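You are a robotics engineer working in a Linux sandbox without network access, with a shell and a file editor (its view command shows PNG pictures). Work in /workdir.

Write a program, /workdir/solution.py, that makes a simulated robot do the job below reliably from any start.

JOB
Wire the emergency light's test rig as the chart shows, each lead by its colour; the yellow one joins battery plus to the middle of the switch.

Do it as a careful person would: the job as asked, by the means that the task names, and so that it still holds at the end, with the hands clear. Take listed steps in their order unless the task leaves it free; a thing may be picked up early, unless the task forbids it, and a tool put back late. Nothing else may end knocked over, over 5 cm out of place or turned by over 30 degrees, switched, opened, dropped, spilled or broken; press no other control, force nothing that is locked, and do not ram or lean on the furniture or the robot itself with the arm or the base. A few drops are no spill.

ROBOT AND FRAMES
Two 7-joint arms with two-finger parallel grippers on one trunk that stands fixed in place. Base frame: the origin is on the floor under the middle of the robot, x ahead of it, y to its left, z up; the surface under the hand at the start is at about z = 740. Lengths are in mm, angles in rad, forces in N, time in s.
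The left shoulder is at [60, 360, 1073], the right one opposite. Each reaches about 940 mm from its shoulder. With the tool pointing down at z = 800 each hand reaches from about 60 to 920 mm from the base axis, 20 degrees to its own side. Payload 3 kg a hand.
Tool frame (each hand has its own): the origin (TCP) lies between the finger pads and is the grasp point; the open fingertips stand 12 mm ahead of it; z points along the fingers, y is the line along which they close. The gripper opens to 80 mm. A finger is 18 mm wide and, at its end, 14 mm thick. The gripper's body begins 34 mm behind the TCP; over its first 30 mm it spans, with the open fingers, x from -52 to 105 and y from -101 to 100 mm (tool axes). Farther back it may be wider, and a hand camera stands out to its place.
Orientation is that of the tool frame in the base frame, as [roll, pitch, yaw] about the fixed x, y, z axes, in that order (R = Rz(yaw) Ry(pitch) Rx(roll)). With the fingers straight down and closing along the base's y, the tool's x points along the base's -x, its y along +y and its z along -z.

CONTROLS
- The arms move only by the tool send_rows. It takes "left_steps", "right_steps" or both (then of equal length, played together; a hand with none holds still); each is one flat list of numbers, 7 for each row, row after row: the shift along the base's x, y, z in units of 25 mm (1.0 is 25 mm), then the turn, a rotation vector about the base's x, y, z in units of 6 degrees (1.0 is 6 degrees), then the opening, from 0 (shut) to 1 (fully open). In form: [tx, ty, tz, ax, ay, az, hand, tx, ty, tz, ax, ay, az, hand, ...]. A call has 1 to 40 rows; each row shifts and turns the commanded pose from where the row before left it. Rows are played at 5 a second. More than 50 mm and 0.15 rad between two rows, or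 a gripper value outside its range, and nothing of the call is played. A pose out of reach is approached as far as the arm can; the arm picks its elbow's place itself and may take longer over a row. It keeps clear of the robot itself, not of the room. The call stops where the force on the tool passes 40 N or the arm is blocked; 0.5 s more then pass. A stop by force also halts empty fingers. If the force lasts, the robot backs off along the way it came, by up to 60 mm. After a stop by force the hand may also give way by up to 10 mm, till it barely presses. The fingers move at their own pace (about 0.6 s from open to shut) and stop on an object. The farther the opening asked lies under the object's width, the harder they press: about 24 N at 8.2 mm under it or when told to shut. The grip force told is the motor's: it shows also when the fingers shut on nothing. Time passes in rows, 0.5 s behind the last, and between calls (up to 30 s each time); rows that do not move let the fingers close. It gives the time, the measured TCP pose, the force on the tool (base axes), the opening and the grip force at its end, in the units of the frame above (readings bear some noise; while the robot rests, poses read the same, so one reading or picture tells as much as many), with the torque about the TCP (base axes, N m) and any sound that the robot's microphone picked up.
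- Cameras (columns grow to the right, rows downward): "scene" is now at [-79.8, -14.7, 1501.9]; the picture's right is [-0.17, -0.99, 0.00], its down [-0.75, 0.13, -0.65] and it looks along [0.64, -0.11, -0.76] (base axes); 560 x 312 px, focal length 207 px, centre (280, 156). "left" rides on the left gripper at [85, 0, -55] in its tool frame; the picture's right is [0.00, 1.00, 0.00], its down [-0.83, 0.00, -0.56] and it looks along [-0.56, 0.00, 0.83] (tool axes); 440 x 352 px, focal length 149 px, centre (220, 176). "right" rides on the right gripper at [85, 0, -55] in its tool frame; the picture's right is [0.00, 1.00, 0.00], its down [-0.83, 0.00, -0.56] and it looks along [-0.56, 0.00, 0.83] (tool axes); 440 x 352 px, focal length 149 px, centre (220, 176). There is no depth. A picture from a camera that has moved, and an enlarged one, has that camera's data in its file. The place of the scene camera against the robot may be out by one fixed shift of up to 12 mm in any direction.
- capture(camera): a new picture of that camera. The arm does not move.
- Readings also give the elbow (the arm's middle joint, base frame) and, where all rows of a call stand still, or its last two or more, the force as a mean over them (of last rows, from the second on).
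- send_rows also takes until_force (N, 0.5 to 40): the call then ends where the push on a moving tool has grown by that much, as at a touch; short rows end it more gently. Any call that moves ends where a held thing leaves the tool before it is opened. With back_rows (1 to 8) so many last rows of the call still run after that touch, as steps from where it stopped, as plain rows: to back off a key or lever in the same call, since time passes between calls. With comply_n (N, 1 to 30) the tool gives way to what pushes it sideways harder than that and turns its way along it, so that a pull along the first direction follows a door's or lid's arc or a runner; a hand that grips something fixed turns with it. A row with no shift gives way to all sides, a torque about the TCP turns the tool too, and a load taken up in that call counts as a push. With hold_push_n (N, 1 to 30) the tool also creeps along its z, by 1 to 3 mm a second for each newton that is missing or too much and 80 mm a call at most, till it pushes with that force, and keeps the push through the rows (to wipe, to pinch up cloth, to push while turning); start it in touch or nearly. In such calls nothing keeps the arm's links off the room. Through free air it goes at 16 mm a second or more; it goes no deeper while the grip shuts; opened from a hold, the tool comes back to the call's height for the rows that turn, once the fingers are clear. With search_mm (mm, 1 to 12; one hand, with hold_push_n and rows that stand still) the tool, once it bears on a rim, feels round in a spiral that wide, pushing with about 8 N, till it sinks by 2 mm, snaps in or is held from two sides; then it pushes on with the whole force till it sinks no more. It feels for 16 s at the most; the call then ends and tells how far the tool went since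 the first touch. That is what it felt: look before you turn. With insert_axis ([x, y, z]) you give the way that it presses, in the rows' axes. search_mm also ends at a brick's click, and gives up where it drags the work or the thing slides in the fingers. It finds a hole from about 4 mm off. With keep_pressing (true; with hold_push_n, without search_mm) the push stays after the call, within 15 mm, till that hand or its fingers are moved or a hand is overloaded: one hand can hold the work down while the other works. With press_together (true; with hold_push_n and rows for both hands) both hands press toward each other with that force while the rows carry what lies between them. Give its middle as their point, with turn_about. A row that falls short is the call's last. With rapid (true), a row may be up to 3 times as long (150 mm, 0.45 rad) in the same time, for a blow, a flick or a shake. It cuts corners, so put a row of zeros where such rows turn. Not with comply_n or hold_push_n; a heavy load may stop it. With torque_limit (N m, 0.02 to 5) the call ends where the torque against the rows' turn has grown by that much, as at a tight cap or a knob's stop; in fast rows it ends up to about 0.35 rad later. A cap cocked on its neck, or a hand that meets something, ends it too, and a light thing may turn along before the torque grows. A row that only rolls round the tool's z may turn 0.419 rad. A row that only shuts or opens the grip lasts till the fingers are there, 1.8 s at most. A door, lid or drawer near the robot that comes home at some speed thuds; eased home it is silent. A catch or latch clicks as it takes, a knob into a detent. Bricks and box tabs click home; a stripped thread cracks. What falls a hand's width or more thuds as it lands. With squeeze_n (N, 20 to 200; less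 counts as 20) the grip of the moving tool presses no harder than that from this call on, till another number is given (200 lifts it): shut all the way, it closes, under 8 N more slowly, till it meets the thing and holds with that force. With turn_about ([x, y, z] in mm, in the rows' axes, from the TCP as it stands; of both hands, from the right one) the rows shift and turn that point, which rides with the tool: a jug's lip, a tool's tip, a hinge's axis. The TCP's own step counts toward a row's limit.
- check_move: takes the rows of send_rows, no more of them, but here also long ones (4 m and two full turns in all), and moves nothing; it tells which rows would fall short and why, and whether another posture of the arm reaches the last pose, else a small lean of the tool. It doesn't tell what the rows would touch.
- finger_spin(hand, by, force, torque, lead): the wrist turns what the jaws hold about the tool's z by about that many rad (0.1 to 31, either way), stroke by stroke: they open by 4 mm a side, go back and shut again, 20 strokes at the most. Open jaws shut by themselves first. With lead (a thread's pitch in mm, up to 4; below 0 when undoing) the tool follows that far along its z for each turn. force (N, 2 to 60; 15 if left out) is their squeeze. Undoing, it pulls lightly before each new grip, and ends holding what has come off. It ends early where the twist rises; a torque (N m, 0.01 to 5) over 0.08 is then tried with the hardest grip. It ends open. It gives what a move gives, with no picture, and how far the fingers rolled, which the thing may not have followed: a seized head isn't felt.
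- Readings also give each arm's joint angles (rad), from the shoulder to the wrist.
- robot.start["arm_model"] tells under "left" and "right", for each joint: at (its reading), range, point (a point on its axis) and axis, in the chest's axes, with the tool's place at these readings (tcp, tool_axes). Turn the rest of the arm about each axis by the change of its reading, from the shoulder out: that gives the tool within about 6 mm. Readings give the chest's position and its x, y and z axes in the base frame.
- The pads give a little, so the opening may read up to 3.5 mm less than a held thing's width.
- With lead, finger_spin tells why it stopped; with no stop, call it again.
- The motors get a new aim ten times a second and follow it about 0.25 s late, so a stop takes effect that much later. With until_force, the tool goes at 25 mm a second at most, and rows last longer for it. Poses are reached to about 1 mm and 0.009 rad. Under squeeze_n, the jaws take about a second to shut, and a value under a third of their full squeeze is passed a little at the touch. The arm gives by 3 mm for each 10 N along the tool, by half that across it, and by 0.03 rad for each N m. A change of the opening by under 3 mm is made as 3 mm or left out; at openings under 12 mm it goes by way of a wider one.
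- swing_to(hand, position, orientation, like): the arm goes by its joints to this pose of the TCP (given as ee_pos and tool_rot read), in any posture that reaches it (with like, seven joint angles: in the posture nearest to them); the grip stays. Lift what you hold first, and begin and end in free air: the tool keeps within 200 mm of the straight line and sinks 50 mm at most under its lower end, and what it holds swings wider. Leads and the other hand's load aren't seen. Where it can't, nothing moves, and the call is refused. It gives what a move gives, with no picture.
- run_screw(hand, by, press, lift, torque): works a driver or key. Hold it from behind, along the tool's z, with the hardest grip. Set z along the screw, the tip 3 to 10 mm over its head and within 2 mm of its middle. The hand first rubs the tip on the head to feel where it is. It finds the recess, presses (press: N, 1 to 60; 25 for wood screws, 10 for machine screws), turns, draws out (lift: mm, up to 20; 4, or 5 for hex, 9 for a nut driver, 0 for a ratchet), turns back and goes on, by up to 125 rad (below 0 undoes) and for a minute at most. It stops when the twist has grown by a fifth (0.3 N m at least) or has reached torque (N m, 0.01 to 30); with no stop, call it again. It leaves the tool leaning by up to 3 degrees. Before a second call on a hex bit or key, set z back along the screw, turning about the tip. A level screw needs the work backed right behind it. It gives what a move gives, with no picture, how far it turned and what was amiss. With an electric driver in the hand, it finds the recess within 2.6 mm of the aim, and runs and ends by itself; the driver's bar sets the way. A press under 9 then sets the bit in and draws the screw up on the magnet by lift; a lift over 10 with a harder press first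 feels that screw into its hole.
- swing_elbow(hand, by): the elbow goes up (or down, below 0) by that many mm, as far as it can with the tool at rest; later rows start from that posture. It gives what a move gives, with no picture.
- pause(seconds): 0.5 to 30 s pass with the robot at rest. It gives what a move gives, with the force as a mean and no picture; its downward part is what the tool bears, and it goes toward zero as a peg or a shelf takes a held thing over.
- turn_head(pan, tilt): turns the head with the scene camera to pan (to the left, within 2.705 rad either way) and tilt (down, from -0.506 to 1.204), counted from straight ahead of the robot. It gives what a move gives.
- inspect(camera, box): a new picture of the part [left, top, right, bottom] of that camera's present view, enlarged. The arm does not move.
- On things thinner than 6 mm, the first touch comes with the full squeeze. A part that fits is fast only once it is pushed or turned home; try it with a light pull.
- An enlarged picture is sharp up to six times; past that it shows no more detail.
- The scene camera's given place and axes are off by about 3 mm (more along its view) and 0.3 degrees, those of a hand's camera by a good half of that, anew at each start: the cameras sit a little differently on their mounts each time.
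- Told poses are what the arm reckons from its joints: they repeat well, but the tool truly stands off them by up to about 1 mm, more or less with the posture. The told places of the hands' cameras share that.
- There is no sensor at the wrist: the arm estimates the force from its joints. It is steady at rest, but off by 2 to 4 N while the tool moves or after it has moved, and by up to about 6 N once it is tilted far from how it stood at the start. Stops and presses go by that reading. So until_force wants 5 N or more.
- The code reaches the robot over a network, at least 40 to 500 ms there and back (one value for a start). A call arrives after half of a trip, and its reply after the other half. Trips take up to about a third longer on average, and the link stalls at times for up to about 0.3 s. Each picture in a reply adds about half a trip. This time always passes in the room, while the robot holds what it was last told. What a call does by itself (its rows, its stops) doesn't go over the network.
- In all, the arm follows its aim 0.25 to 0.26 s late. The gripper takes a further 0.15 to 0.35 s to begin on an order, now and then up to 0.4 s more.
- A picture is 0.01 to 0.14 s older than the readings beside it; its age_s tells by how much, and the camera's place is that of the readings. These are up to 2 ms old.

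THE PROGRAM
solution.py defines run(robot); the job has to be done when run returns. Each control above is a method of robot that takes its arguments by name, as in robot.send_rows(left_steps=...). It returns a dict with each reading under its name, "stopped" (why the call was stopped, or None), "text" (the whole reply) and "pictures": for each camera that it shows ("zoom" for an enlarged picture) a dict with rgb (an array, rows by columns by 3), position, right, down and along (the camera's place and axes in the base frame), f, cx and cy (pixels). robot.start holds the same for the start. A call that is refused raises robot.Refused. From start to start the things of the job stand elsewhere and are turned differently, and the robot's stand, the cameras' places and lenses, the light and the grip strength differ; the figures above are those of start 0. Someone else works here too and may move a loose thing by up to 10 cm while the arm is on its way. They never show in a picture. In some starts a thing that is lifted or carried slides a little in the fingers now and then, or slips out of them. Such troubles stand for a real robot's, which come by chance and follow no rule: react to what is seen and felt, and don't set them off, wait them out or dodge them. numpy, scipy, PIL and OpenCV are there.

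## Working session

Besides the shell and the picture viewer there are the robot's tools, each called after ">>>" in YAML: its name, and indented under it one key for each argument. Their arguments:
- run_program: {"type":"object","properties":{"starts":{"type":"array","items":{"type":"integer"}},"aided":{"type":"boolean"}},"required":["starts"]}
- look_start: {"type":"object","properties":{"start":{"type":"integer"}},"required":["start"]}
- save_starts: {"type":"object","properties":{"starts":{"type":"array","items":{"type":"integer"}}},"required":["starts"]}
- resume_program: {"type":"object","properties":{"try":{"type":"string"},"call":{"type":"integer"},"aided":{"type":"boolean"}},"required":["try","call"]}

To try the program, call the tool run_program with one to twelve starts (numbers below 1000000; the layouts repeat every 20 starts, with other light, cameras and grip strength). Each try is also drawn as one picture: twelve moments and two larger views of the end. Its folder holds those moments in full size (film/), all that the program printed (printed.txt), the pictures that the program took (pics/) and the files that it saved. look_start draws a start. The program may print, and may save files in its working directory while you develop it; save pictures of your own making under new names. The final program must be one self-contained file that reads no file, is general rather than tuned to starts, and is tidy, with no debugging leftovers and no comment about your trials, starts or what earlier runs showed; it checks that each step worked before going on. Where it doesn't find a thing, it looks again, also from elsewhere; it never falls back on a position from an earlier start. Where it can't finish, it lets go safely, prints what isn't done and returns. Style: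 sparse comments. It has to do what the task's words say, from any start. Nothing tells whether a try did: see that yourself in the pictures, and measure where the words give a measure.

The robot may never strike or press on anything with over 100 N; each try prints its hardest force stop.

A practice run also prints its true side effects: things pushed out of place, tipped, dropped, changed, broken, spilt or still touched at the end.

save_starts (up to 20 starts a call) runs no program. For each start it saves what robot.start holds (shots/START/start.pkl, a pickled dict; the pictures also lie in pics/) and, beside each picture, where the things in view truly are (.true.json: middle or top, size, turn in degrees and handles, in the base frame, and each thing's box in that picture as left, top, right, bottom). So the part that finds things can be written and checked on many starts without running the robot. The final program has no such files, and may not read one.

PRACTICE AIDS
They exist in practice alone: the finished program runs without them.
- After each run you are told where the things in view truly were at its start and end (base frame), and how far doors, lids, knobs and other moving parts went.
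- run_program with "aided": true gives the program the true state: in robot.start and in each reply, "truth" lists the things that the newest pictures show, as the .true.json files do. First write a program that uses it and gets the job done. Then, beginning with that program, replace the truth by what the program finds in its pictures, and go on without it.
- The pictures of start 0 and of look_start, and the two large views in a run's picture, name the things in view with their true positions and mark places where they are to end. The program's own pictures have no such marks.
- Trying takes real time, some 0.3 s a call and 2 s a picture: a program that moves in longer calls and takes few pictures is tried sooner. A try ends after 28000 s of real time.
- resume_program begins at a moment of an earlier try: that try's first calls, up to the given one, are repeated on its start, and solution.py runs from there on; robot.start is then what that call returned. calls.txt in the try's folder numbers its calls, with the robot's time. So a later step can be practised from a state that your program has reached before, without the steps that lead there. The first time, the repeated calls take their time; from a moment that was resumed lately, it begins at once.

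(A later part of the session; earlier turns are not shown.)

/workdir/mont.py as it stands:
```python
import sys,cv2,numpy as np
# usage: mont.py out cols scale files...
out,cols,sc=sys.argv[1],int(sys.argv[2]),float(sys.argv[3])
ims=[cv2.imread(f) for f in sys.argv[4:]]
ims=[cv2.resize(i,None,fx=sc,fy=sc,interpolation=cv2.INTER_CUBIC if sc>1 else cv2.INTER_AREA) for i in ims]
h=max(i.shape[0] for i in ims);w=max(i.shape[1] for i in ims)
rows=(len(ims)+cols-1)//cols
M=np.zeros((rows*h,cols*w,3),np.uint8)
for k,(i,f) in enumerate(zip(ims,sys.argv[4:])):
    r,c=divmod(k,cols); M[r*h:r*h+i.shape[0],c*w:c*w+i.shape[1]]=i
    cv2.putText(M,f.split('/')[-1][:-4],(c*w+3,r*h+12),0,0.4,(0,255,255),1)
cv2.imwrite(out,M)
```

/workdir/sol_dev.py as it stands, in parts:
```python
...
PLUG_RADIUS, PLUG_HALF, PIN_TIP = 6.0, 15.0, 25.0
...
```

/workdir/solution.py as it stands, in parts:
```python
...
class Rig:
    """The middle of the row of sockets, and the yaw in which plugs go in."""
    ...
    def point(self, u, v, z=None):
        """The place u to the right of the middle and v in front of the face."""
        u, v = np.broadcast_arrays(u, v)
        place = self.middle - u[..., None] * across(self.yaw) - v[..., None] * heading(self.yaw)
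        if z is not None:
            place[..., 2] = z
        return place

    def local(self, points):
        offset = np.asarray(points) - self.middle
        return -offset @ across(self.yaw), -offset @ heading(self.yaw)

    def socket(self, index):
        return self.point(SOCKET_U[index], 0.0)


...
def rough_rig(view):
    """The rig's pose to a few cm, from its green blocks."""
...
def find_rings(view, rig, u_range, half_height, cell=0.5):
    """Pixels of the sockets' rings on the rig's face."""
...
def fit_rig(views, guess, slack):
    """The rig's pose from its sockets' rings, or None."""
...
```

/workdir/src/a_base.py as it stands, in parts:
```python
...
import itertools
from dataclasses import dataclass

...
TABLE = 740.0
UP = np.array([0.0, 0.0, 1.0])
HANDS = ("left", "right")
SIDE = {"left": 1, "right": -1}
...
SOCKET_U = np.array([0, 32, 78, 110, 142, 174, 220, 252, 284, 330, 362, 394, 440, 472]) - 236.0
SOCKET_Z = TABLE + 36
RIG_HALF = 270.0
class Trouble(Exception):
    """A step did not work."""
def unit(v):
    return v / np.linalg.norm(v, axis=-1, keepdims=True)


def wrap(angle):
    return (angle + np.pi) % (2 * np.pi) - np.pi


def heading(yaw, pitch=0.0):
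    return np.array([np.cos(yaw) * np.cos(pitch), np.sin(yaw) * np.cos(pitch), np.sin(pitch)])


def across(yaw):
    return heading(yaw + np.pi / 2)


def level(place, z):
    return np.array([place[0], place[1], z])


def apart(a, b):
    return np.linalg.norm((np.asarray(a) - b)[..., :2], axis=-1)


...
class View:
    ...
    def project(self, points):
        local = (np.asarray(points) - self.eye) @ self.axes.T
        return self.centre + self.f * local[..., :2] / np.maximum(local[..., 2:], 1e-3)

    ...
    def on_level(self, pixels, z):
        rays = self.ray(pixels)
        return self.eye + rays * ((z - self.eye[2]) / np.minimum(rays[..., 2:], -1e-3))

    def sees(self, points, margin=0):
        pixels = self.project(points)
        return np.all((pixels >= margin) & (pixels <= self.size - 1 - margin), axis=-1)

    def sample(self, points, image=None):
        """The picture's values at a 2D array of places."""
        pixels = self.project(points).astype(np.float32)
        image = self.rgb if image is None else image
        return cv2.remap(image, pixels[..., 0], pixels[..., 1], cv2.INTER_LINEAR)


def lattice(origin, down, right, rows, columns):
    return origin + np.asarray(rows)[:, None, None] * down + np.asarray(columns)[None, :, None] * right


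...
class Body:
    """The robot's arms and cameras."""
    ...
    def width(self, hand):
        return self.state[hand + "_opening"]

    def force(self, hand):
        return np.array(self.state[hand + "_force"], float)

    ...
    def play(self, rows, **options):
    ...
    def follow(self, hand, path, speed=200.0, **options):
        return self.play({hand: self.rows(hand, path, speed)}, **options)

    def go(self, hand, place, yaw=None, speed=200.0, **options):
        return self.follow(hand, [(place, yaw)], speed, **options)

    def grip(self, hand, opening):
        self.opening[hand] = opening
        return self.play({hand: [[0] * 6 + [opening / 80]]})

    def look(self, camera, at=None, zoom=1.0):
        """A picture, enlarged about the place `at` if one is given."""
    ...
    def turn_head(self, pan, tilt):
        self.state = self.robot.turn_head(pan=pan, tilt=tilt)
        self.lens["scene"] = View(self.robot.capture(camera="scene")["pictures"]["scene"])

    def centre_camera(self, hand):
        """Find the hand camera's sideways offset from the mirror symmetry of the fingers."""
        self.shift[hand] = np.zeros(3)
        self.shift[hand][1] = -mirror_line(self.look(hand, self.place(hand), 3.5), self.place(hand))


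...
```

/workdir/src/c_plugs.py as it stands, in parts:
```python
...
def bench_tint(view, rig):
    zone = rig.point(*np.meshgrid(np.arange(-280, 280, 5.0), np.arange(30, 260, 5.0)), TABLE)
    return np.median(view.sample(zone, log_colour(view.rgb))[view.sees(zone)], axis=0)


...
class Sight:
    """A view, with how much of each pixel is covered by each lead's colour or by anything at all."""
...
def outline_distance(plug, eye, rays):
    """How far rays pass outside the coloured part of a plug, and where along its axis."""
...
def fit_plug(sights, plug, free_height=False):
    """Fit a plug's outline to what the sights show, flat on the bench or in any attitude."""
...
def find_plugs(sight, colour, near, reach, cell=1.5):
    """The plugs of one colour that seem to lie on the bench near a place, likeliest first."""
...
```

```bash
cd /workdir && cat > src/d_grasp.py <<'E'
GRASP_Z, HIGH_GRASP_Z = TABLE + 13.5, TABLE + 16.2
CARRY_Z, HOVER_Z, VIEW_Z = TABLE + 66, TABLE + 92, TABLE + 125
REACH = 775.0
PAD_HALF, FINGER = 9.0, 14.0
# The underside of the gripper and its camera: ahead of the TCP, and to its left.
PALM = np.array([(a, b) for a in (-32, 32) for b in np.linspace(-101, 101, 9)] + [(-105, -22), (-105, 22)], float)


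def shoulder(hand):
    return np.array([60.0, 360.0 * SIDE[hand], 1073.0])


def reaches(hand, place):
    return apart(place, shoulder(hand)) < REACH


def wrist_yaw(hand, place, yaw):
    """This yaw as the wrist can take it at a place, or None."""
    offset = place - shoulder(hand)
    bearing = np.arctan2(offset[1], offset[0])
    for choice in (wrap(yaw), wrap(yaw) - SIDE[hand] * 2 * np.pi):
        if max(-3.8 + SIDE[hand] * bearing, -3.5) < SIDE[hand] * choice < min(2.15 + SIDE[hand] * bearing, 2.4):
            return choice
    return None


def clears_rig(rig, place, yaw):
    u, v = rig.local(place + PALM[:, :1] * heading(yaw) + PALM[:, 1:] * across(yaw))
    return np.all((v > 4) | (np.abs(u) > RIG_HALF + 10))


@dataclass
class Grasp:
    """`entry` is where the fingers come down, counted from `place` along the tool's yaw."""
    hand: str
    place: np.ndarray
    yaw: float
    reverse: bool
    direct: bool
    cost: float
    opening: float = 24.0
    entry: float = 0.0


def possible_grasps(rig, plug, socket, hands=HANDS):
    """Grasps that reach and clear the rig. Direct ones can take the plug on to its socket."""
    grasps = []
    for hand, reverse, skew, offset in itertools.product(hands, (False, True), (0, -0.25, 0.25, -0.5, 0.5), (-3, 1, -7, -10)):
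        place = level(plug.along(offset), GRASP_Z)
        yaw = wrist_yaw(hand, place, plug.yaw + skew + np.pi * reverse)
        if yaw is None or not reaches(hand, place) or not clears_rig(rig, place, yaw):
            continue
        direct = not reverse and reaches(hand, rig.point(SOCKET_U[socket], 15))
        stretch = max(apart(p, shoulder(hand)) for p in (place, rig.socket(socket)))
        cost = 500 * (not direct) + 100 * reverse + 120 * skew ** 2 + 0.6 * abs(offset + 3) + 0.05 * stretch
        grasps.append(Grasp(hand, place, yaw, reverse, direct, cost, 24 + 16 * abs(skew)))
    return sorted(grasps, key=lambda g: g.cost)


def obstacles(sights, plug, places):
    """How surely something other than the plug is at these places: every sight has to allow it."""
    result = 1.0
    for sight in sights:
        view = sight.view
        coloured, pin, along = outline_distance(plug, view.eye, unit(places - view.eye))
        own = ((coloured < 1.5) & (along > -35)) | (pin < 2)
        other = view.sample(places, sight.clutter) - own * view.sample(places, sight.cover[plug.colour])
        hidden = own & (places[..., 2] < plug.middle[2]) | ~view.sees(places)
        result = np.minimum(result, np.where(hidden, 1.0, other * (pin > 2) * ((coloured > 1.5) | (coloured < -1.5))))
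    return result


def plan_grasp(sights, plug, grasps, cell=1.5):
    """The grasp, with its opening and way in, that meets the least of what lies around the plug."""
    span = np.arange(-66, 66, cell)
    floor = lattice(level(plug.middle, TABLE), heading(plug.yaw), across(plug.yaw), span, span)
    beside = (np.abs(span)[None, :] > PLUG_RADIUS + 1) * cell ** 2
    lying = obstacles(sights, plug, floor + 2 * UP) * beside
    raised = obstacles(sights, plug, floor + 9 * UP) * beside
    tall = np.max([raised] + [obstacles(sights, plug, floor + z * UP) * cell ** 2 for z in (15, 21, 27, 33, 39)], axis=0)
    best = None
    for grasp, narrower, entry in itertools.product(grasps, (0, 5), (0, -12, 12, -24, 24, -36, 36)):
        if best is not None and grasp.cost > best.cost:
            break
        x, y = (floor - grasp.place) @ heading(grasp.yaw), np.abs((floor - grasp.place) @ across(grasp.yaw))
        half = (grasp.opening - narrower) / 2
        fingers = (y > half - 1) & (y < half + FINGER + 1)
        landing = fingers & (np.abs(x - entry) < PAD_HALF + 1.5)
        swept = fingers & (x > min(entry, 0) - PAD_HALF) & (x < max(entry, 0) + PAD_HALF)
        pinched = (y < half) & (np.abs(x) < PAD_HALF + 1)
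        cables = lying[pinched | swept].sum()
        cost = (grasp.cost + narrower + 0.15 * abs(entry) + 3 * (entry != 0) + 0.5 * tall[landing].sum()
                + 0.15 * raised[swept].sum() + 0.6 * raised[pinched].sum() + 0.1 * cables)
        if (best is None or cost < best.cost) and grasp.allows(entry):
            place = level(grasp.place, HIGH_GRASP_Z if cables > 12 else GRASP_Z)
            best = replace(grasp, place=place, cost=cost, opening=2 * half, entry=entry)
    return best


E
python - <<'E'
s=open('/workdir/src/d_grasp.py').read()
s=s.replace("def plan_grasp(sights, plug, grasps, cell=1.5):","def plan_grasp(rig, sights, plug, grasps, cell=1.5):")
s=s.replace("grasp.allows(entry)","clears_rig(rig, grasp.place + entry * heading(grasp.yaw), grasp.yaw)")
open('/workdir/src/d_grasp.py','w').write(s)
s=open('/workdir/src/a_base.py').read()
s=s.replace("from dataclasses import dataclass","from dataclasses import dataclass, replace")
open('/workdir/src/a_base.py','w').write(s)
E
cat > src/e_job.py <<'E'
@dataclass(frozen=True)
class Lead:
    """`span` is how far from one end's socket the other plug may be laid."""
    colour: str
    sockets: tuple
    span: float


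# Sockets: 12V - +, relay 86 85 87a 30, switch II MID I, lamp A+ B+ -, battery - +.
CHART = (Lead("red", (1, 2), 170), Lead("black", (0, 3), 180), Lead("blue", (5, 6), 170), Lead("purple", (8, 10), 170),
         Lead("black", (11, 12), 170), Lead("white", (4, 9), 270), Lead("yellow", (7, 13), 270))
PARK = {hand: np.array([400.0, 450.0 * SIDE[hand], 1100.0]) for hand in HANDS}
LANE = 165.0


class Job:
    def __init__(self, robot):
        self.body = Body(robot)
        self.rig = None
        self.bench = {}
        self.seated = set()
        self.setbacks = {lead: 0 for lead in CHART}

    def move(self, hand, path, speed=200.0, **options):
        stopped = self.body.follow(hand, path, speed, **options)["stopped"]
        if stopped:
            raise Trouble(f"the {hand} arm was stopped: {stopped}")

    def park(self):
        body, rows = self.body, {}
        for hand in HANDS:
            here = body.place(hand)
            if np.linalg.norm(here - PARK[hand]) > 15:
                rise = [(level(here, VIEW_Z), None)] if here[2] < VIEW_Z - 10 else []
                rows[hand] = body.rows(hand, rise + [(PARK[hand], 0.0)], 240)
        if rows:
            body.play(rows)

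    def scene(self, at, width):
        """A scene picture that is about so many mm wide at a place."""
        lens = self.body.lens["scene"]
        return self.body.look("scene", at, max(1.0, lens.size[0] * np.linalg.norm(lens.eye - at) / (lens.f * width)))

    def sight(self, camera, view):
        return Sight(view, self.bench[camera])

    def find_rig(self):
        body = self.body
        body.opening = {hand: 24.0 for hand in HANDS}
        self.park()
        for head in (None, (0.0, 0.85), (0.25, 0.7), (-0.25, 1.0)):
            if head:
                body.turn_head(*head)
            guess = rough_rig(body.look("scene"))
            seen = guess and fit_rig([self.scene(guess.middle, 700)], guess, 45)
            if seen:
                break
        else:
            raise Trouble("the rig was not found")
        for v, z in ((60, 160), (85, 200), (35, 150)):
            body.play({hand: body.rows(hand, [(seen.point(-170 * SIDE[hand], v, TABLE + z), seen.yaw)], 240) for hand in HANDS})
            fits = []
            for hand in HANDS:
                body.centre_camera(hand)
                self.bench[hand] = bench_tint(body.look(hand), seen)
                fits.append(fit_rig([body.look(hand, seen.point(-120 * SIDE[hand], 0), 1.7)], seen, 25))
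            log("fits", seen, fits, body.shift)
            fits = [fit for fit in fits if fit]
            if fits:
                break
        else:
            raise Trouble("the sockets were not found")
        middle = np.mean([fit.middle for fit in fits], axis=0)
        self.rig = Rig(level(middle, SOCKET_Z), np.mean([fit.yaw for fit in fits]))
        body.shift["scene"] = self.rig.middle - seen.middle

    def plugs_in(self, sight, colour, near, reach):
        """The loose plugs that a sight shows, leaving out the rig itself."""
        plugs = find_plugs(sight, colour, near, reach)
        places = [self.rig.local(plug.middle) for plug in plugs]
        return [plug for plug, (u, v) in zip(plugs, places) if v > 12 or abs(u) > RIG_HALF + 15]

    def close_look(self, hand, plug, place, yaw):
        """Look at a plug from a pose, and find it anew."""
        offset = place - shoulder(hand)
        place = place - level(offset, 0) * max(0.0, 1 - REACH / apart(offset, 0))
        self.move(hand, [(place, yaw)], 240)
        sight = self.sight(hand, self.body.look(hand, plug.middle, 2.4))
        found = self.plugs_in(sight, plug.colour, plug.middle, 25)
        show(sight, found)
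        if not found:
            raise Trouble(f"the {plug.colour} plug is no longer where it was")
        return sight, found[0]

    def study(self, plug, socket):
        """Measure a plug from its side and from behind, and plan how to take it."""
        rig = self.rig
        grasps = possible_grasps(rig, plug, socket)
        hand = grasps[0].hand if grasps else min(HANDS, key=lambda h: apart(plug.middle, shoulder(h)))
        aside = across(plug.yaw) * np.sign(across(plug.yaw) @ (shoulder(hand) - plug.middle))
        u, v = rig.local(plug.middle + 55 * aside)
        side, plug = self.close_look(hand, plug, rig.point(u, max(v - 70, -10), VIEW_Z), rig.yaw)
        grasps = possible_grasps(rig, plug, socket)
        if not grasps:
            return plug, None
        grasp = grasps[0]
        if grasp.hand != hand:
            self.park()
            self.move(grasp.hand, [(level(grasp.place, VIEW_Z), grasp.yaw)], 240)
        rear, seen = self.close_look(grasp.hand, plug, level(grasp.place, HOVER_Z), grasp.yaw)
        if apart(seen.middle, plug.middle) > 9:
            raise Trouble(f"the {plug.colour} plug has moved")
        plug = fit_plug([side, rear], plug, free_height=True)
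        grasps = possible_grasps(rig, plug, socket, [grasp.hand])
        grasps = [g for g in grasps if g.reverse == grasp.reverse]
        return plug, plan_grasp(rig, [side, rear], plug, grasps)

    def pick(self, grasp):
        body, hand = self.body, grasp.hand
        entry = grasp.place + grasp.entry * heading(grasp.yaw)
        body.opening[hand] = grasp.opening
        self.move(hand, [(level(entry, CARRY_Z), grasp.yaw), (level(entry, CARRY_Z), grasp.yaw), (entry + 14 * UP, grasp.yaw)], 90)
        body.follow(hand, [(entry, grasp.yaw)], 20, until_force=9)
        log("down", body.place(hand), body.force(hand), body.width(hand), body.state["stopped"])
        if body.place(hand)[2] > HIGH_GRASP_Z + 1.3:
            raise Trouble("the fingers met something above the plug")
        if grasp.entry:
            self.move(hand, [(level(grasp.place, body.place(hand)[2]), grasp.yaw)], 40)
        body.grip(hand, 0.0)
        log("shut", body.place(hand), body.force(hand), body.width(hand))
        if not self.holds(hand):
            raise Trouble("the fingers did not shut on a plug alone")

    def holds(self, hand):
        return self.body.opening[hand] == 0 and 9.3 < self.body.width(hand) < 12.8
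E
cat > devlog.py <<'E'


_LOG = open("log.txt", "w")
_N = [0]
np.set_printoptions(suppress=True, precision=2, linewidth=250)


def log(*a):
    print(*[round(x, 2) if isinstance(x, float) else x for x in a], file=_LOG, flush=True)


def show(sight, plugs):
    col = {'white': (255, 255, 255), 'red': (255, 0, 0), 'black': (90, 90, 90), 'blue': (0, 80, 255), 'purple': (200, 0, 255), 'yellow': (255, 255, 0)}
    o = np.zeros(sight.clutter.shape + (3,)) + sight.clutter[..., None] * [0, 70, 0]
    for k, a in sight.cover.items():
        o = o * (1 - a[..., None]) + a[..., None] * col[k]
    o = o.astype(np.uint8)
    for p in plugs:
        a, b, c = np.rint(sight.view.project(p.along([-15, 15, 25]))).astype(int)
        cv2.line(o, a, b, (0, 255, 0), 1); cv2.circle(o, c, 2, (0, 255, 255), -1); cv2.putText(o, '%.2f' % p.misfit, c + [4, 4], 0, .4, (0, 255, 255))
    _N[0] += 1
    cv2.imwrite('s%03d.jpg' % _N[0], np.hstack([sight.view.rgb, o])[..., ::-1])
    log('  pic s%03d' % _N[0])
E
cat > exp.py <<'E'


def run(robot):
    job = Job(robot); b = job.body
    job.find_rig(); rig = job.rig; job.park()
    v = job.scene(rig.point(0, 150, TABLE), 1000); job.bench['scene'] = bench_tint(v, rig); s = job.sight('scene', v)
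    plug = max(job.plugs_in(s, 'purple', rig.point(0, 150), 600)[:2], key=lambda p: p.middle[1])
    plug, g = job.study(plug, 8); log(plug, g); h = g.hand
    g.place[2] = HIGH_GRASP_Z
    job.pick(g)
    def tr():
        t = robot.capture(camera=h).get('truth', [])
        log('   truth', [(x['centre'], x['yaw'], x['tilt']) for x in t if x['name'] == 'purple plug'], b.place(h))
    def st(tag):
        tx = b.state['text'].split('\n'); log(tag, b.state['t'], rig.local(b.place(h)), b.place(h), b.force(h), b.width(h), b.state['stopped'], [l for l in tx if not l.startswith(('left', 'right', 'chest', 'head p', 't:'))], [k for k in b.state if not k.startswith(('left', 'right'))][-4:])
    tr()
    z = b.place(h)[2] + 30; tip = (plug.along(25) - b.place(h)) @ heading(g.yaw); U = SOCKET_U[8]
    job.move(h, [(level(b.place(h), CARRY_Z), None), (rig.point(U, 52, CARRY_Z), rig.yaw), (rig.point(U, 52, z), rig.yaw)], 100)
    view = b.look(h, rig.socket(8), 4); px = find_rings(view, rig, (U - 7, U + 7), 7); spot = view.on_level(px, SOCKET_Z); log('ring', rig.local(spot), tip)
    U = rig.local(spot[0])[0]
    def pull():
        for k in range(9):
            b.go(h, b.place(h) - 3 * heading(rig.yaw), None, 8); st('   pull')
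            if rig.local(b.place(h))[1] > tip + 1: break
    for du, dz, mode in ((0, 0, 0), (2.5, 0, 0), (0, 2.5, 0), (0, -2.5, 0), (0, 0, 1), (4, 0, 1), (0, 4, 1), (0, -5, 1), (3.5, 0, 0)):
        job.move(h, [(rig.point(U + du, tip + 4, z + dz), rig.yaw)], 20); st(f'TEST {du} {dz} {mode}')
        if mode: b.play({h: [[0] * 7] * 5}, hold_push_n=22, search_mm=6, insert_axis=list(heading(rig.yaw)))
        else: b.go(h, rig.point(U + du, tip - 17, z + dz), rig.yaw, 6, until_force=22)
        st(' pushed'); tr(); pull()
    b.grip(h, 24); job.move(h, [(level(b.place(h), 860), None)])
    r = robot.check_move(**{h + '_steps': [0, 0, 0, 0, 0, -25, 0.3]}); log(r['text'], list(r))
    for yaw in (0, 0.5, 1.0, 1.57, 3.14):
        job.move(h, [(rig.point(150, 135, 860), yaw), (rig.point(150, 135, 756), yaw)], 120)
        b.go(h, rig.point(150, 20, 756), yaw, 20, until_force=6); st(f'outline {yaw}')
        job.move(h, [(rig.point(150, 135, 760), yaw), (rig.point(150, 135, 860), yaw)], 150)
E
cat src/[a-e]_*.py devlog.py exp.py > solution.py; python -c "import ast;ast.parse(open('solution.py').read())"
```

```text
(no output)
```

>>> run_program:
  starts: [0]
  aided: true

```text
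start 0: the program ran to its end; ended at 210 s after 107 calls; force stops 0; side effects: none; picture: runs/009_start0/film.png
truly, at the start (base frame, mm): white patch lead middle [591.0, 301.0, 742.0]; white plug middle [699.0, 288.0, 746.0], turned -110.0 degrees; white plug middle [683.0, 242.0, 746.0], turned -110.0 degrees; red patch lead middle [514.0, 124.0, 743.0]; red plug middle [569.0, 175.0, 746.0], turned -65.0 degrees; red plug middle [589.0, 132.0, 746.0], turned -65.0 degrees; black patch lead middle [578.0, 101.0, 743.0]; black plug middle [659.0, 118.0, 746.0], turned -111.0 degrees; black plug middle [642.0, 73.0, 746.0], turned -111.0 degrees; blue patch lead middle [519.0, -36.0, 743.0]; blue plug middle [580.0, 6.0, 746.0], turned -74.0 degrees; blue plug middle [593.0, -40.0, 746.0], turned -74.0 degrees; purple patch lead middle [550.0, -127.0, 743.0]; purple plug middle [623.0, -111.0, 746.0], turned -96.0 degrees; purple plug middle [618.0, -159.0, 746.0], turned -96.0 degrees; black patch lead middle [531.0, -303.0, 743.0]
truly, at the end (base frame, mm): white patch lead middle [591.0, 301.0, 742.0]; white plug middle [699.0, 288.0, 746.0], turned -110.0 degrees; white plug middle [683.0, 242.0, 746.0], turned -110.0 degrees; red patch lead middle [514.0, 124.0, 743.0]; red plug middle [569.0, 175.0, 746.0], turned -65.0 degrees; red plug middle [589.0, 132.0, 746.0], turned -65.0 degrees; black patch lead middle [578.0, 101.0, 743.0]; black plug middle [659.0, 118.0, 746.0], turned -111.0 degrees; black plug middle [642.0, 73.0, 746.0], turned -111.0 degrees; blue patch lead middle [519.0, -36.0, 743.0]; blue plug middle [580.0, 6.0, 746.0], turned -74.0 degrees; blue plug middle [593.0, -40.0, 746.0], turned -74.0 degrees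; purple patch lead middle [628.0, -76.0, 743.0]; purple plug middle [708.0, -84.0, 746.0], turned -112.0 degrees; purple plug middle [670.0, -138.0, 746.0], turned -124.0 degrees; black patch lead middle [531.0, -303.0, 743.0]
```

```bash
cd /workdir && cut -c1-330 runs/009_start0/log.txt
```

```text
fits Rig(middle=array([740.26, -33.81, 789.15]), yaw=np.float64(-0.0011659014213913996)) [Rig(middle=array([736.44, -30.36, 775.52]), yaw=np.float64(0.0018045836378223726)), Rig(middle=array([738.29, -29.55, 778.38]), yaw=np.float64(-0.0021339524498638508))] {'scene': array([0., 0., 0.]), 'right': array([0.  , 0.99, 0.  ]), 'lef
  pic s001
  pic s002
Plug(colour='purple', middle=array([ 622.4 , -110.56,  748.35]), yaw=np.float64(-0.10278392478102294), pitch=np.float64(-0.015435173552059435), misfit=np.float64(0.015323120431800803)) Grasp(hand='right', place=array([ 619.41, -110.25,  756.2 ]), yaw=np.float64(-0.10278392478102294), reverse=False, direct=np.True_, cost=np.float
down [ 619.3 -110.3  756.5] [-1.7 -0.6  0.6] 24.3 None
shut [ 619.3 -110.3  756.5] [-1.7 -0.7  0.5] 10.6
   truth [([623.0, -111.0, 746.0], -96.0, 90), ([618.0, -159.0, 746.0], -96.0, 90)] [ 619.3 -110.3  756.5]
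ring (array([47.46]), array([-5.41])) 28.11
TEST 0 0 0 34.7 (np.float64(47.74727458993172), np.float64(31.757076513785965)) [705.6 -77.7 786. ] [-1.8  0.4 -0.2] 10.6 None [] ['chest axes', 'head pan, tilt', 'truth', 'pictures']
 pushed 39.2 (np.float64(47.34503488744414), np.float64(18.15714257197054)) [719.2 -77.3 785.8] [-20.   -1.7   6.2] 10.6 None ['heard: snap'] ['head pan, tilt', 'heard', 'truth', 'pictures']
   truth [([723.0, -78.0, 776.0], -90.0, 90), ([631.0, -159.0, 746.0], -155.0, 90)] [719.2 -77.3 785.8]
   pull 41.2 (np.float64(47.34503488744414), np.float64(18.15714257197054)) [719.2 -77.3 785.7] [-10.8  -0.6   3.4] 10.6 None [] ['chest axes', 'head pan, tilt', 'truth', 'pictures']
   pull 42.5 (np.float64(47.44505135452864), np.float64(18.257126102173984)) [719.1 -77.4 785.7] [ 0.1  2.7 -1.5] 10.6 None [] ['chest axes', 'head pan, tilt', 'truth', 'pictures']
   pull 43.8 (np.float64(47.445232507374435), np.float64(19.357126087257484)) [718.  -77.4 785.7] [ 6.2  3.8 -3.8] 10.6 None [] ['chest axes', 'head pan, tilt', 'truth', 'pictures']
   pull 45.2 (np.float64(47.44571009214974), np.float64(22.25712604793208)) [715.1 -77.4 785.8] [1.1 2.3 0. ] 10.6 None [] ['chest axes', 'head pan, tilt', 'truth', 'pictures']
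   pull 46.5 (np.float64(47.446533514176124), np.float64(27.257125980129693)) [710.1 -77.4 785.9] [-0.8  1.3 -2. ] 10.6 None ['heard: pop'] ['head pan, tilt', 'heard', 'truth', 'pictures']
   pull 47.8 (np.float64(48.347027555187516), np.float64(30.256977723483516)) [707.1 -78.3 786.2] [ 0.9  0.7 -0.7] 10.6 None [] ['chest axes', 'head pan, tilt', 'truth', 'pictures']
TEST 2.5 0 0 49.0 (np.float64(49.54724162864181), np.float64(31.55678008456863)) [705.8 -79.5 786.1] [-0.3  0.  -1. ] 10.6 None [] ['chest axes', 'head pan, tilt', 'truth', 'pictures']
 pushed 53.5 (np.float64(47.24500195191914), np.float64(17.95715904312323)) [719.4 -77.2 785.9] [-18.2   0.6   3. ] 10.6 None ['heard: snap'] ['head pan, tilt', 'heard', 'truth', 'pictures']
   truth [([723.0, -78.0, 776.0], -90.0, 90), ([631.0, -160.0, 746.0], -155.0, 90)] [719.4 -77.2 785.9]
   pull 55.5 (np.float64(47.24500195191914), np.float64(17.95715904312323)) [719.4 -77.2 785.9] [-9.2  1.6  0.1] 10.6 None [] ['chest axes', 'head pan, tilt', 'truth', 'pictures']
   pull 56.8 (np.float64(47.345018419003615), np.float64(18.057142573326676)) [719.3 -77.3 785.8] [ 1.1  4.7 -3.7] 10.6 None [] ['chest axes', 'head pan, tilt', 'truth', 'pictures']
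   pull 58.2 (np.float64(47.645216036221804), np.float64(19.25709315173245)) [718.1 -77.6 785.8] [ 5.1  4.8 -3.7] 10.6 None [] ['chest axes', 'head pan, tilt', 'truth', 'pictures']
   pull 59.5 (np.float64(47.44603946096029), np.float64(24.257126020811125)) [713.1 -77.4 785.9] [ 0.6  3.1 -2.2] 10.6 None [] ['chest axes', 'head pan, tilt', 'truth', 'pictures']
   pull 60.8 (np.float64(48.146599378445885), np.float64(27.657010695621786)) [709.7 -78.1 786. ] [-4.8  5.3 -0.1] 10.6 None ['heard: pop'] ['head pan, tilt', 'heard', 'truth', 'pictures']
   pull 62.1 (np.float64(49.44697813494942), np.float64(29.956796574705898)) [707.4 -79.4 787.1] [ 0.4 -0.9 -0.9] 10.6 None [] ['chest axes', 'head pan, tilt', 'truth', 'pictures']
TEST 0 2.5 0 63.3 (np.float64(47.0474228153888), np.float64(32.65719178066521)) [704.7 -77.  788.7] [ 0.4 -1.4 -1.4] 10.6 None [] ['chest axes', 'head pan, tilt', 'truth', 'pictures']
 pushed 68.0 (np.float64(47.14490314263202), np.float64(17.35717551970002)) [720.  -77.1 786.5] [-1.6 -0.7 -2.8] 10.6 stopped in row 18 (right hand): the force on the tool changed by as much as was asked; the commanded pose now lies on the row's line, as far along as the tool got ['heard: snap', "stopped in row 18 (right hand): 
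   truth [([723.0, -78.0, 776.0], -90.0, 89), ([631.0, -160.0, 746.0], -155.0, 90)] [720.  -77.1 786.5]
   pull 70.0 (np.float64(47.345018419003615), np.float64(18.057142573326676)) [719.3 -77.3 786.6] [ 5.7  0.7 -7.7] 10.6 None [] ['chest axes', 'head pan, tilt', 'truth', 'pictures']
   pull 71.4 (np.float64(47.44546306554182), np.float64(20.757126068272793)) [716.6 -77.4 787. ] [ 6.9  1.7 -7. ] 10.6 None [] ['chest axes', 'head pan, tilt', 'truth', 'pictures']
   pull 72.7 (np.float64(47.346385299567416), np.float64(26.357142460774675)) [711.  -77.3 787. ] [-1.8 -1.8 -1.8] 10.6 None ['heard: pop'] ['head pan, tilt', 'heard', 'truth', 'pictures']
   pull 74.1 (np.float64(46.9467970160048), np.float64(28.85720830063559)) [708.5 -76.9 788.7] [ 0.3 -0.3  0.3] 10.6 None [] ['chest axes', 'head pan, tilt', 'truth', 'pictures']
   pull 75.4 (np.float64(47.64734046504987), np.float64(32.15709297680228)) [705.2 -77.6 788. ] [ 0.3 -0.1 -0.4] 10.6 None [] ['chest axes', 'head pan, tilt', 'truth', 'pictures']
TEST 0 -2.5 0 76.8 (np.float64(47.54734046640592), np.float64(32.15710944524281)) [705.2 -77.5 784.5] [-1.3  0.3  0.6] 10.6 None [] ['chest axes', 'head pan, tilt', 'truth', 'pictures']
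 pushed 80.0 (np.float64(46.946418241872664), np.float64(26.557208331824736)) [710.8 -76.9 785.5] [-5.3 -0.8  3.9] 10.6 stopped in row 11 (right hand): the force on the tool changed by as much as was asked; the commanded pose now lies on the row's line, as far along as the tool got ["stopped in row 11 (right hand): the force on 
   truth [([714.0, -77.0, 775.0], -91.0, 91), ([631.0, -161.0, 746.0], -153.0, 90)] [710.8 -76.9 785.5]
   pull 82.0 (np.float64(46.94678054756427), np.float64(28.757208301991618)) [708.6 -76.9 784.4] [-1.8 -0.3 -0.6] 10.6 None [] ['chest axes', 'head pan, tilt', 'truth', 'pictures']
   pull 83.3 (np.float64(47.44730753088092), np.float64(31.957125916395498)) [705.4 -77.4 784.2] [-0.7 -0.2 -1. ] 10.6 None [] ['chest axes', 'head pan, tilt', 'truth', 'pictures']
TEST 0 0 1 84.4 (np.float64(47.547307529524865), np.float64(31.95710944795497)) [705.4 -77.5 786.8] [-1.4 -0.6 -1. ] 10.6 None [] ['chest axes', 'head pan, tilt', 'truth', 'pictures']
 pushed 89.1 (np.float64(46.94478786626043), np.float64(16.657208466073364)) [720.7 -76.9 786.2] [-3.  -0.6 -1.6] 10.6 stopped in row 5 (right hand): it sank and bears again, or is held from two sides; the commanded pose is now the measured one ['the right tool went since the first touch: [7.6, 0.1, 0.4]', 'heard: snap', 'stoppe
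   truth [([723.0, -78.0, 776.0], -90.0, 90), ([632.0, -161.0, 746.0], -155.0, 90)] [720.7 -76.9 786.2]
   pull 91.0 (np.float64(46.94478786626043), np.float64(16.657208466073364)) [720.7 -76.9 786.2] [ 3.5  0.5 -3.3] 10.6 None [] ['chest axes', 'head pan, tilt', 'truth', 'pictures']
   pull 92.4 (np.float64(47.345248977171), np.float64(19.457142554341985)) [717.9 -77.3 786. ] [ 5.9  1.7 -3.6] 10.6 None [] ['chest axes', 'head pan, tilt', 'truth', 'pictures']
   pull 93.7 (np.float64(46.94628649434845), np.float64(25.75720834267305)) [711.6 -76.9 786.1] [-1.4  0.7 -1.3] 10.6 None ['heard: pop'] ['head pan, tilt', 'heard', 'truth', 'pictures']
   pull 95.0 (np.float64(47.04669820400559), np.float64(28.257191840331327)) [709.1 -77.  786.2] [ 0.2  0.6 -0.7] 10.6 None [] ['chest axes', 'head pan, tilt', 'truth', 'pictures']
   pull 96.4 (np.float64(46.447126391595596), np.float64(30.857290615717275)) [706.5 -76.4 785.9] [ 0.5  0.1 -0.6] 10.6 None [] ['chest axes', 'head pan, tilt', 'truth', 'pictures']
TEST 4 0 1 97.7 (np.float64(52.54734039860354), np.float64(32.156286023216424)) [705.2 -82.5 786.6] [ 0.   0.3 -0.5] 10.6 None [] ['chest axes', 'head pan, tilt', 'truth', 'pictures']
 pushed 103.9 (np.float64(47.14468905290516), np.float64(16.057175537328686)) [721.3 -77.1 786.1] [-3.7 -0.1 -0.4] 10.6 stopped in row 5 (right hand): it sank and bears again, or is held from two sides; the commanded pose is now the measured one ['the right tool went since the first touch: [10.2, 4.4, 0.3]', 'heard: snap', 'stop
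   truth [([723.0, -78.0, 776.0], -90.0, 90), ([632.0, -162.0, 746.0], -154.0, 90)] [721.3 -77.1 786.1]
   pull 105.9 (np.float64(47.144705521345685), np.float64(16.157175535972545)) [721.2 -77.1 786.1] [ 3.4  1.  -2.9] 10.6 None [] ['chest axes', 'head pan, tilt', 'truth', 'pictures']
   pull 107.2 (np.float64(47.345232508730476), np.float64(19.35714255569801)) [718.  -77.3 785.9] [ 5.8  1.6 -2.8] 10.6 None [] ['chest axes', 'head pan, tilt', 'truth', 'pictures']
   pull 108.5 (np.float64(47.24618767963713), np.float64(25.15715894548773)) [712.2 -77.2 786.1] [-0.7 -0.5 -0.5] 10.6 None ['heard: pop'] ['head pan, tilt', 'heard', 'truth', 'pictures']
   pull 109.8 (np.float64(47.14663232888742), np.float64(27.857175377315013)) [709.5 -77.1 785.9] [ 0.8 -0.3 -0.5] 10.6 None [] ['chest axes', 'head pan, tilt', 'truth', 'pictures']
   pull 111.2 (np.float64(46.84702757552823), np.float64(30.25722475009143)) [707.1 -76.8 785.7] [ 1.2 -0.5  0.2] 10.6 None [] ['chest axes', 'head pan, tilt', 'truth', 'pictures']
TEST 0 4 1 112.5 (np.float64(47.74735693213436), np.float64(32.25707650700573)) [705.1 -77.7 790.8] [ 0.1 -0.2 -0.6] 10.6 None [] ['chest axes', 'head pan, tilt', 'truth', 'pictures']
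 pushed 120.8 (np.float64(47.4446725803965), np.float64(15.957126133363126)) [721.4 -77.4 785. ] [-2.4  0.1 -2.5] 10.6 stopped in row 5 (right hand): it sank and bears again, or is held from two sides; the commanded pose is now the measured one ['the right tool went since the first touch: [10.1, 0.3, -4.7]', 'heard: snap', 'stop
   truth [([723.0, -78.0, 775.0], -90.0, 92), ([632.0, -162.0, 746.0], -154.0, 90)] [721.4 -77.4 785. ]
   pull 122.8 (np.float64(47.44468904883703), np.float64(16.057126132007102)) [721.3 -77.4 785. ] [ 4.3  1.  -4.3] 10.6 None [] ['chest axes', 'head pan, tilt', 'truth', 'pictures']
   pull 124.1 (np.float64(47.34549600377892), np.float64(20.95714253400127)) [716.4 -77.3 784.8] [ 0.  -1.1 -2.2] 10.6 None [] ['chest axes', 'head pan, tilt', 'truth', 'pictures']
   pull 125.5 (np.float64(47.14605593346895), np.float64(24.35717542477668)) [713.  -77.1 784.8] [-1.4 -1.6 -1.1] 10.6 None ['heard: pop'] ['head pan, tilt', 'heard', 'truth', 'pictures']
   pull 126.8 (np.float64(46.54650058949949), np.float64(27.057274198806606)) [710.3 -76.5 784.9] [-0.9  0.  -1.6] 10.6 None [] ['chest axes', 'head pan, tilt', 'truth', 'pictures']
   pull 128.1 (np.float64(47.64704403312037), np.float64(30.357093001211183)) [707.  -77.6 784.8] [-0.4  0.  -1.2] 10.6 None [] ['chest axes', 'head pan, tilt', 'truth', 'pictures']
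TEST 0 -5 1 129.2 (np.float64(47.24740634423618), np.float64(32.55715884514029)) [704.8 -77.2 781.1] [-0.9 -0.3 -0.6] 10.6 None [] ['chest axes', 'head pan, tilt', 'truth', 'pictures']
 pushed 140.6 (np.float64(46.54536426710308), np.float64(20.157274292373806)) [717.2 -76.5 783.5] [-2.6 -1.5  1. ] 10.9 stopped in row 5 (right hand): it sank and bears again, or is held from two sides; the commanded pose is now the measured one ['the right tool went since the first touch: [5.0, 0.1, 2.2]', 'stopped in row 5 (ri
   truth [([719.0, -77.0, 774.0], -92.0, 95), ([632.0, -162.0, 746.0], -152.0, 90)] [717.2 -76.5 783.5]
   pull 142.6 (np.float64(46.44577597947233), np.float64(22.65729072691314)) [714.7 -76.4 783.3] [-2.5 -2.   1.4] 10.9 None [] ['chest axes', 'head pan, tilt', 'truth', 'pictures']
   pull 143.9 (np.float64(45.846286509264964), np.float64(25.75738949551885)) [711.6 -75.8 783.6] [-0.2 -1.3  0.6] 10.9 None [] ['chest axes', 'head pan, tilt', 'truth', 'pictures']
   pull 145.2 (np.float64(46.846698206717676), np.float64(28.257224777212382)) [709.1 -76.8 783.3] [0.  0.  0.1] 10.9 None [] ['chest axes', 'head pan, tilt', 'truth', 'pictures']
   pull 146.5 (np.float64(46.447208733798234), np.float64(31.357290608937035)) [706.  -76.4 783.3] [-0.9 -0.9  0.6] 10.9 None [] ['chest axes', 'head pan, tilt', 'truth', 'pictures']
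TEST 3.5 0 0 147.9 (np.float64(51.14737335446926), np.float64(32.35651657867176)) [705.  -81.1 786.6] [-1.   0.2 -1. ] 10.9 None [] ['chest axes', 'head pan, tilt', 'truth', 'pictures']
 pushed 151.4 (np.float64(50.64620410197203), np.float64(25.25659901715376)) [712.1 -80.6 785.8] [-1.4  0.2 -0.6] 10.9 stopped in row 13 (right hand): the force on the tool changed by as much as was asked; the commanded pose now lies on the row's line, as far along as the tool got ["stopped in row 13 (right hand): the force on t
   truth [([714.0, -81.0, 776.0], -91.0, 97), ([632.0, -163.0, 746.0], -151.0, 90)] [712.1 -80.6 785.8]
   pull 153.4 (np.float64(50.946615808917095), np.float64(27.75654957793099)) [709.6 -80.9 786.4] [ 0.5  1.  -0.1] 10.9 None [] ['chest axes', 'head pan, tilt', 'truth', 'pictures']
   pull 154.8 (np.float64(51.14712632786134), np.float64(30.85651659901248)) [706.5 -81.1 786. ] [0.6 1.  0.1] 10.9 None [] ['chest axes', 'head pan, tilt', 'truth', 'pictures']
right hand would fall short: row 1 (row 1: joint 7 at its end (1 is at the shoulder); short by 0.0 mm and 0.384 rad; another posture of the arm reaches the last pose) ['stopped', 'text', 'right hand would fall short', 'truth', 'pictures']
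outline 0 168.0 (np.float64(150.1451323040703), np.float64(18.740213006971867)) [ 718.6 -180.1  756.2] [-1.8 -0.1 -0.6] 23.7 None [] ['chest axes', 'head pan, tilt', 'truth', 'pictures']
outline 0.5 178.4 (np.float64(149.9518514305177), np.float64(59.54024539058554)) [ 677.8 -179.9  756.8] [-1.2  0.4 -0.1] 23.7 stopped in row 21 (right hand): the force on the tool changed by as much as was asked; the commanded pose now lies on the row's line, as far along as the tool got ["stopped in row 21 (right hand): the for
outline 1.0 187.0 (np.float64(150.056824898201), np.float64(89.74022851261854)) [ 647.6 -180.   756.9] [-1.4 -0.1 -0.3] 23.7 stopped in row 13 (right hand): the force on the tool changed by as much as was asked; the commanded pose now lies on the row's line, as far along as the tool got ["stopped in row 13 (right hand): the forc
outline 1.57 195.2 (np.float64(149.55832353306926), np.float64(98.84031073142086)) [ 638.5 -179.5  756.8] [-7.6  0.8  4.7] 23.7 stopped in row 11 (right hand): the force on the tool changed by as much as was asked; the commanded pose now lies on the row's line, as far along as the tool got ["stopped in row 11 (right hand): the f
outline 3.14 207.0 (np.float64(150.15117622174395), np.float64(55.44021250930241)) [ 681.9 -180.1  756.1] [-3.  -0.1  0.4] 23.7 stopped in row 22 (right hand): the force on the tool changed by as much as was asked; the commanded pose now lies on the row's line, as far along as the tool got ["stopped in row 22 (right hand): the f
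```

```bash
cd /workdir && python mont.py pics/m.png 2 0.8 runs/009_start0/s00*.jpg; sed -n 1,12p runs/009_start0/calls.txt | cut -c1-150
```

```text
1 2.9 s send_rows
2 3.3 s capture
3 4.0 s inspect
4 8.0 s send_rows
5 8.4 s inspect
6 9.1 s capture
7 9.8 s inspect
8 10.5 s inspect
9 11.1 s capture
10 11.8 s inspect
11 15.8 s send_rows
12 16.2 s inspect
```

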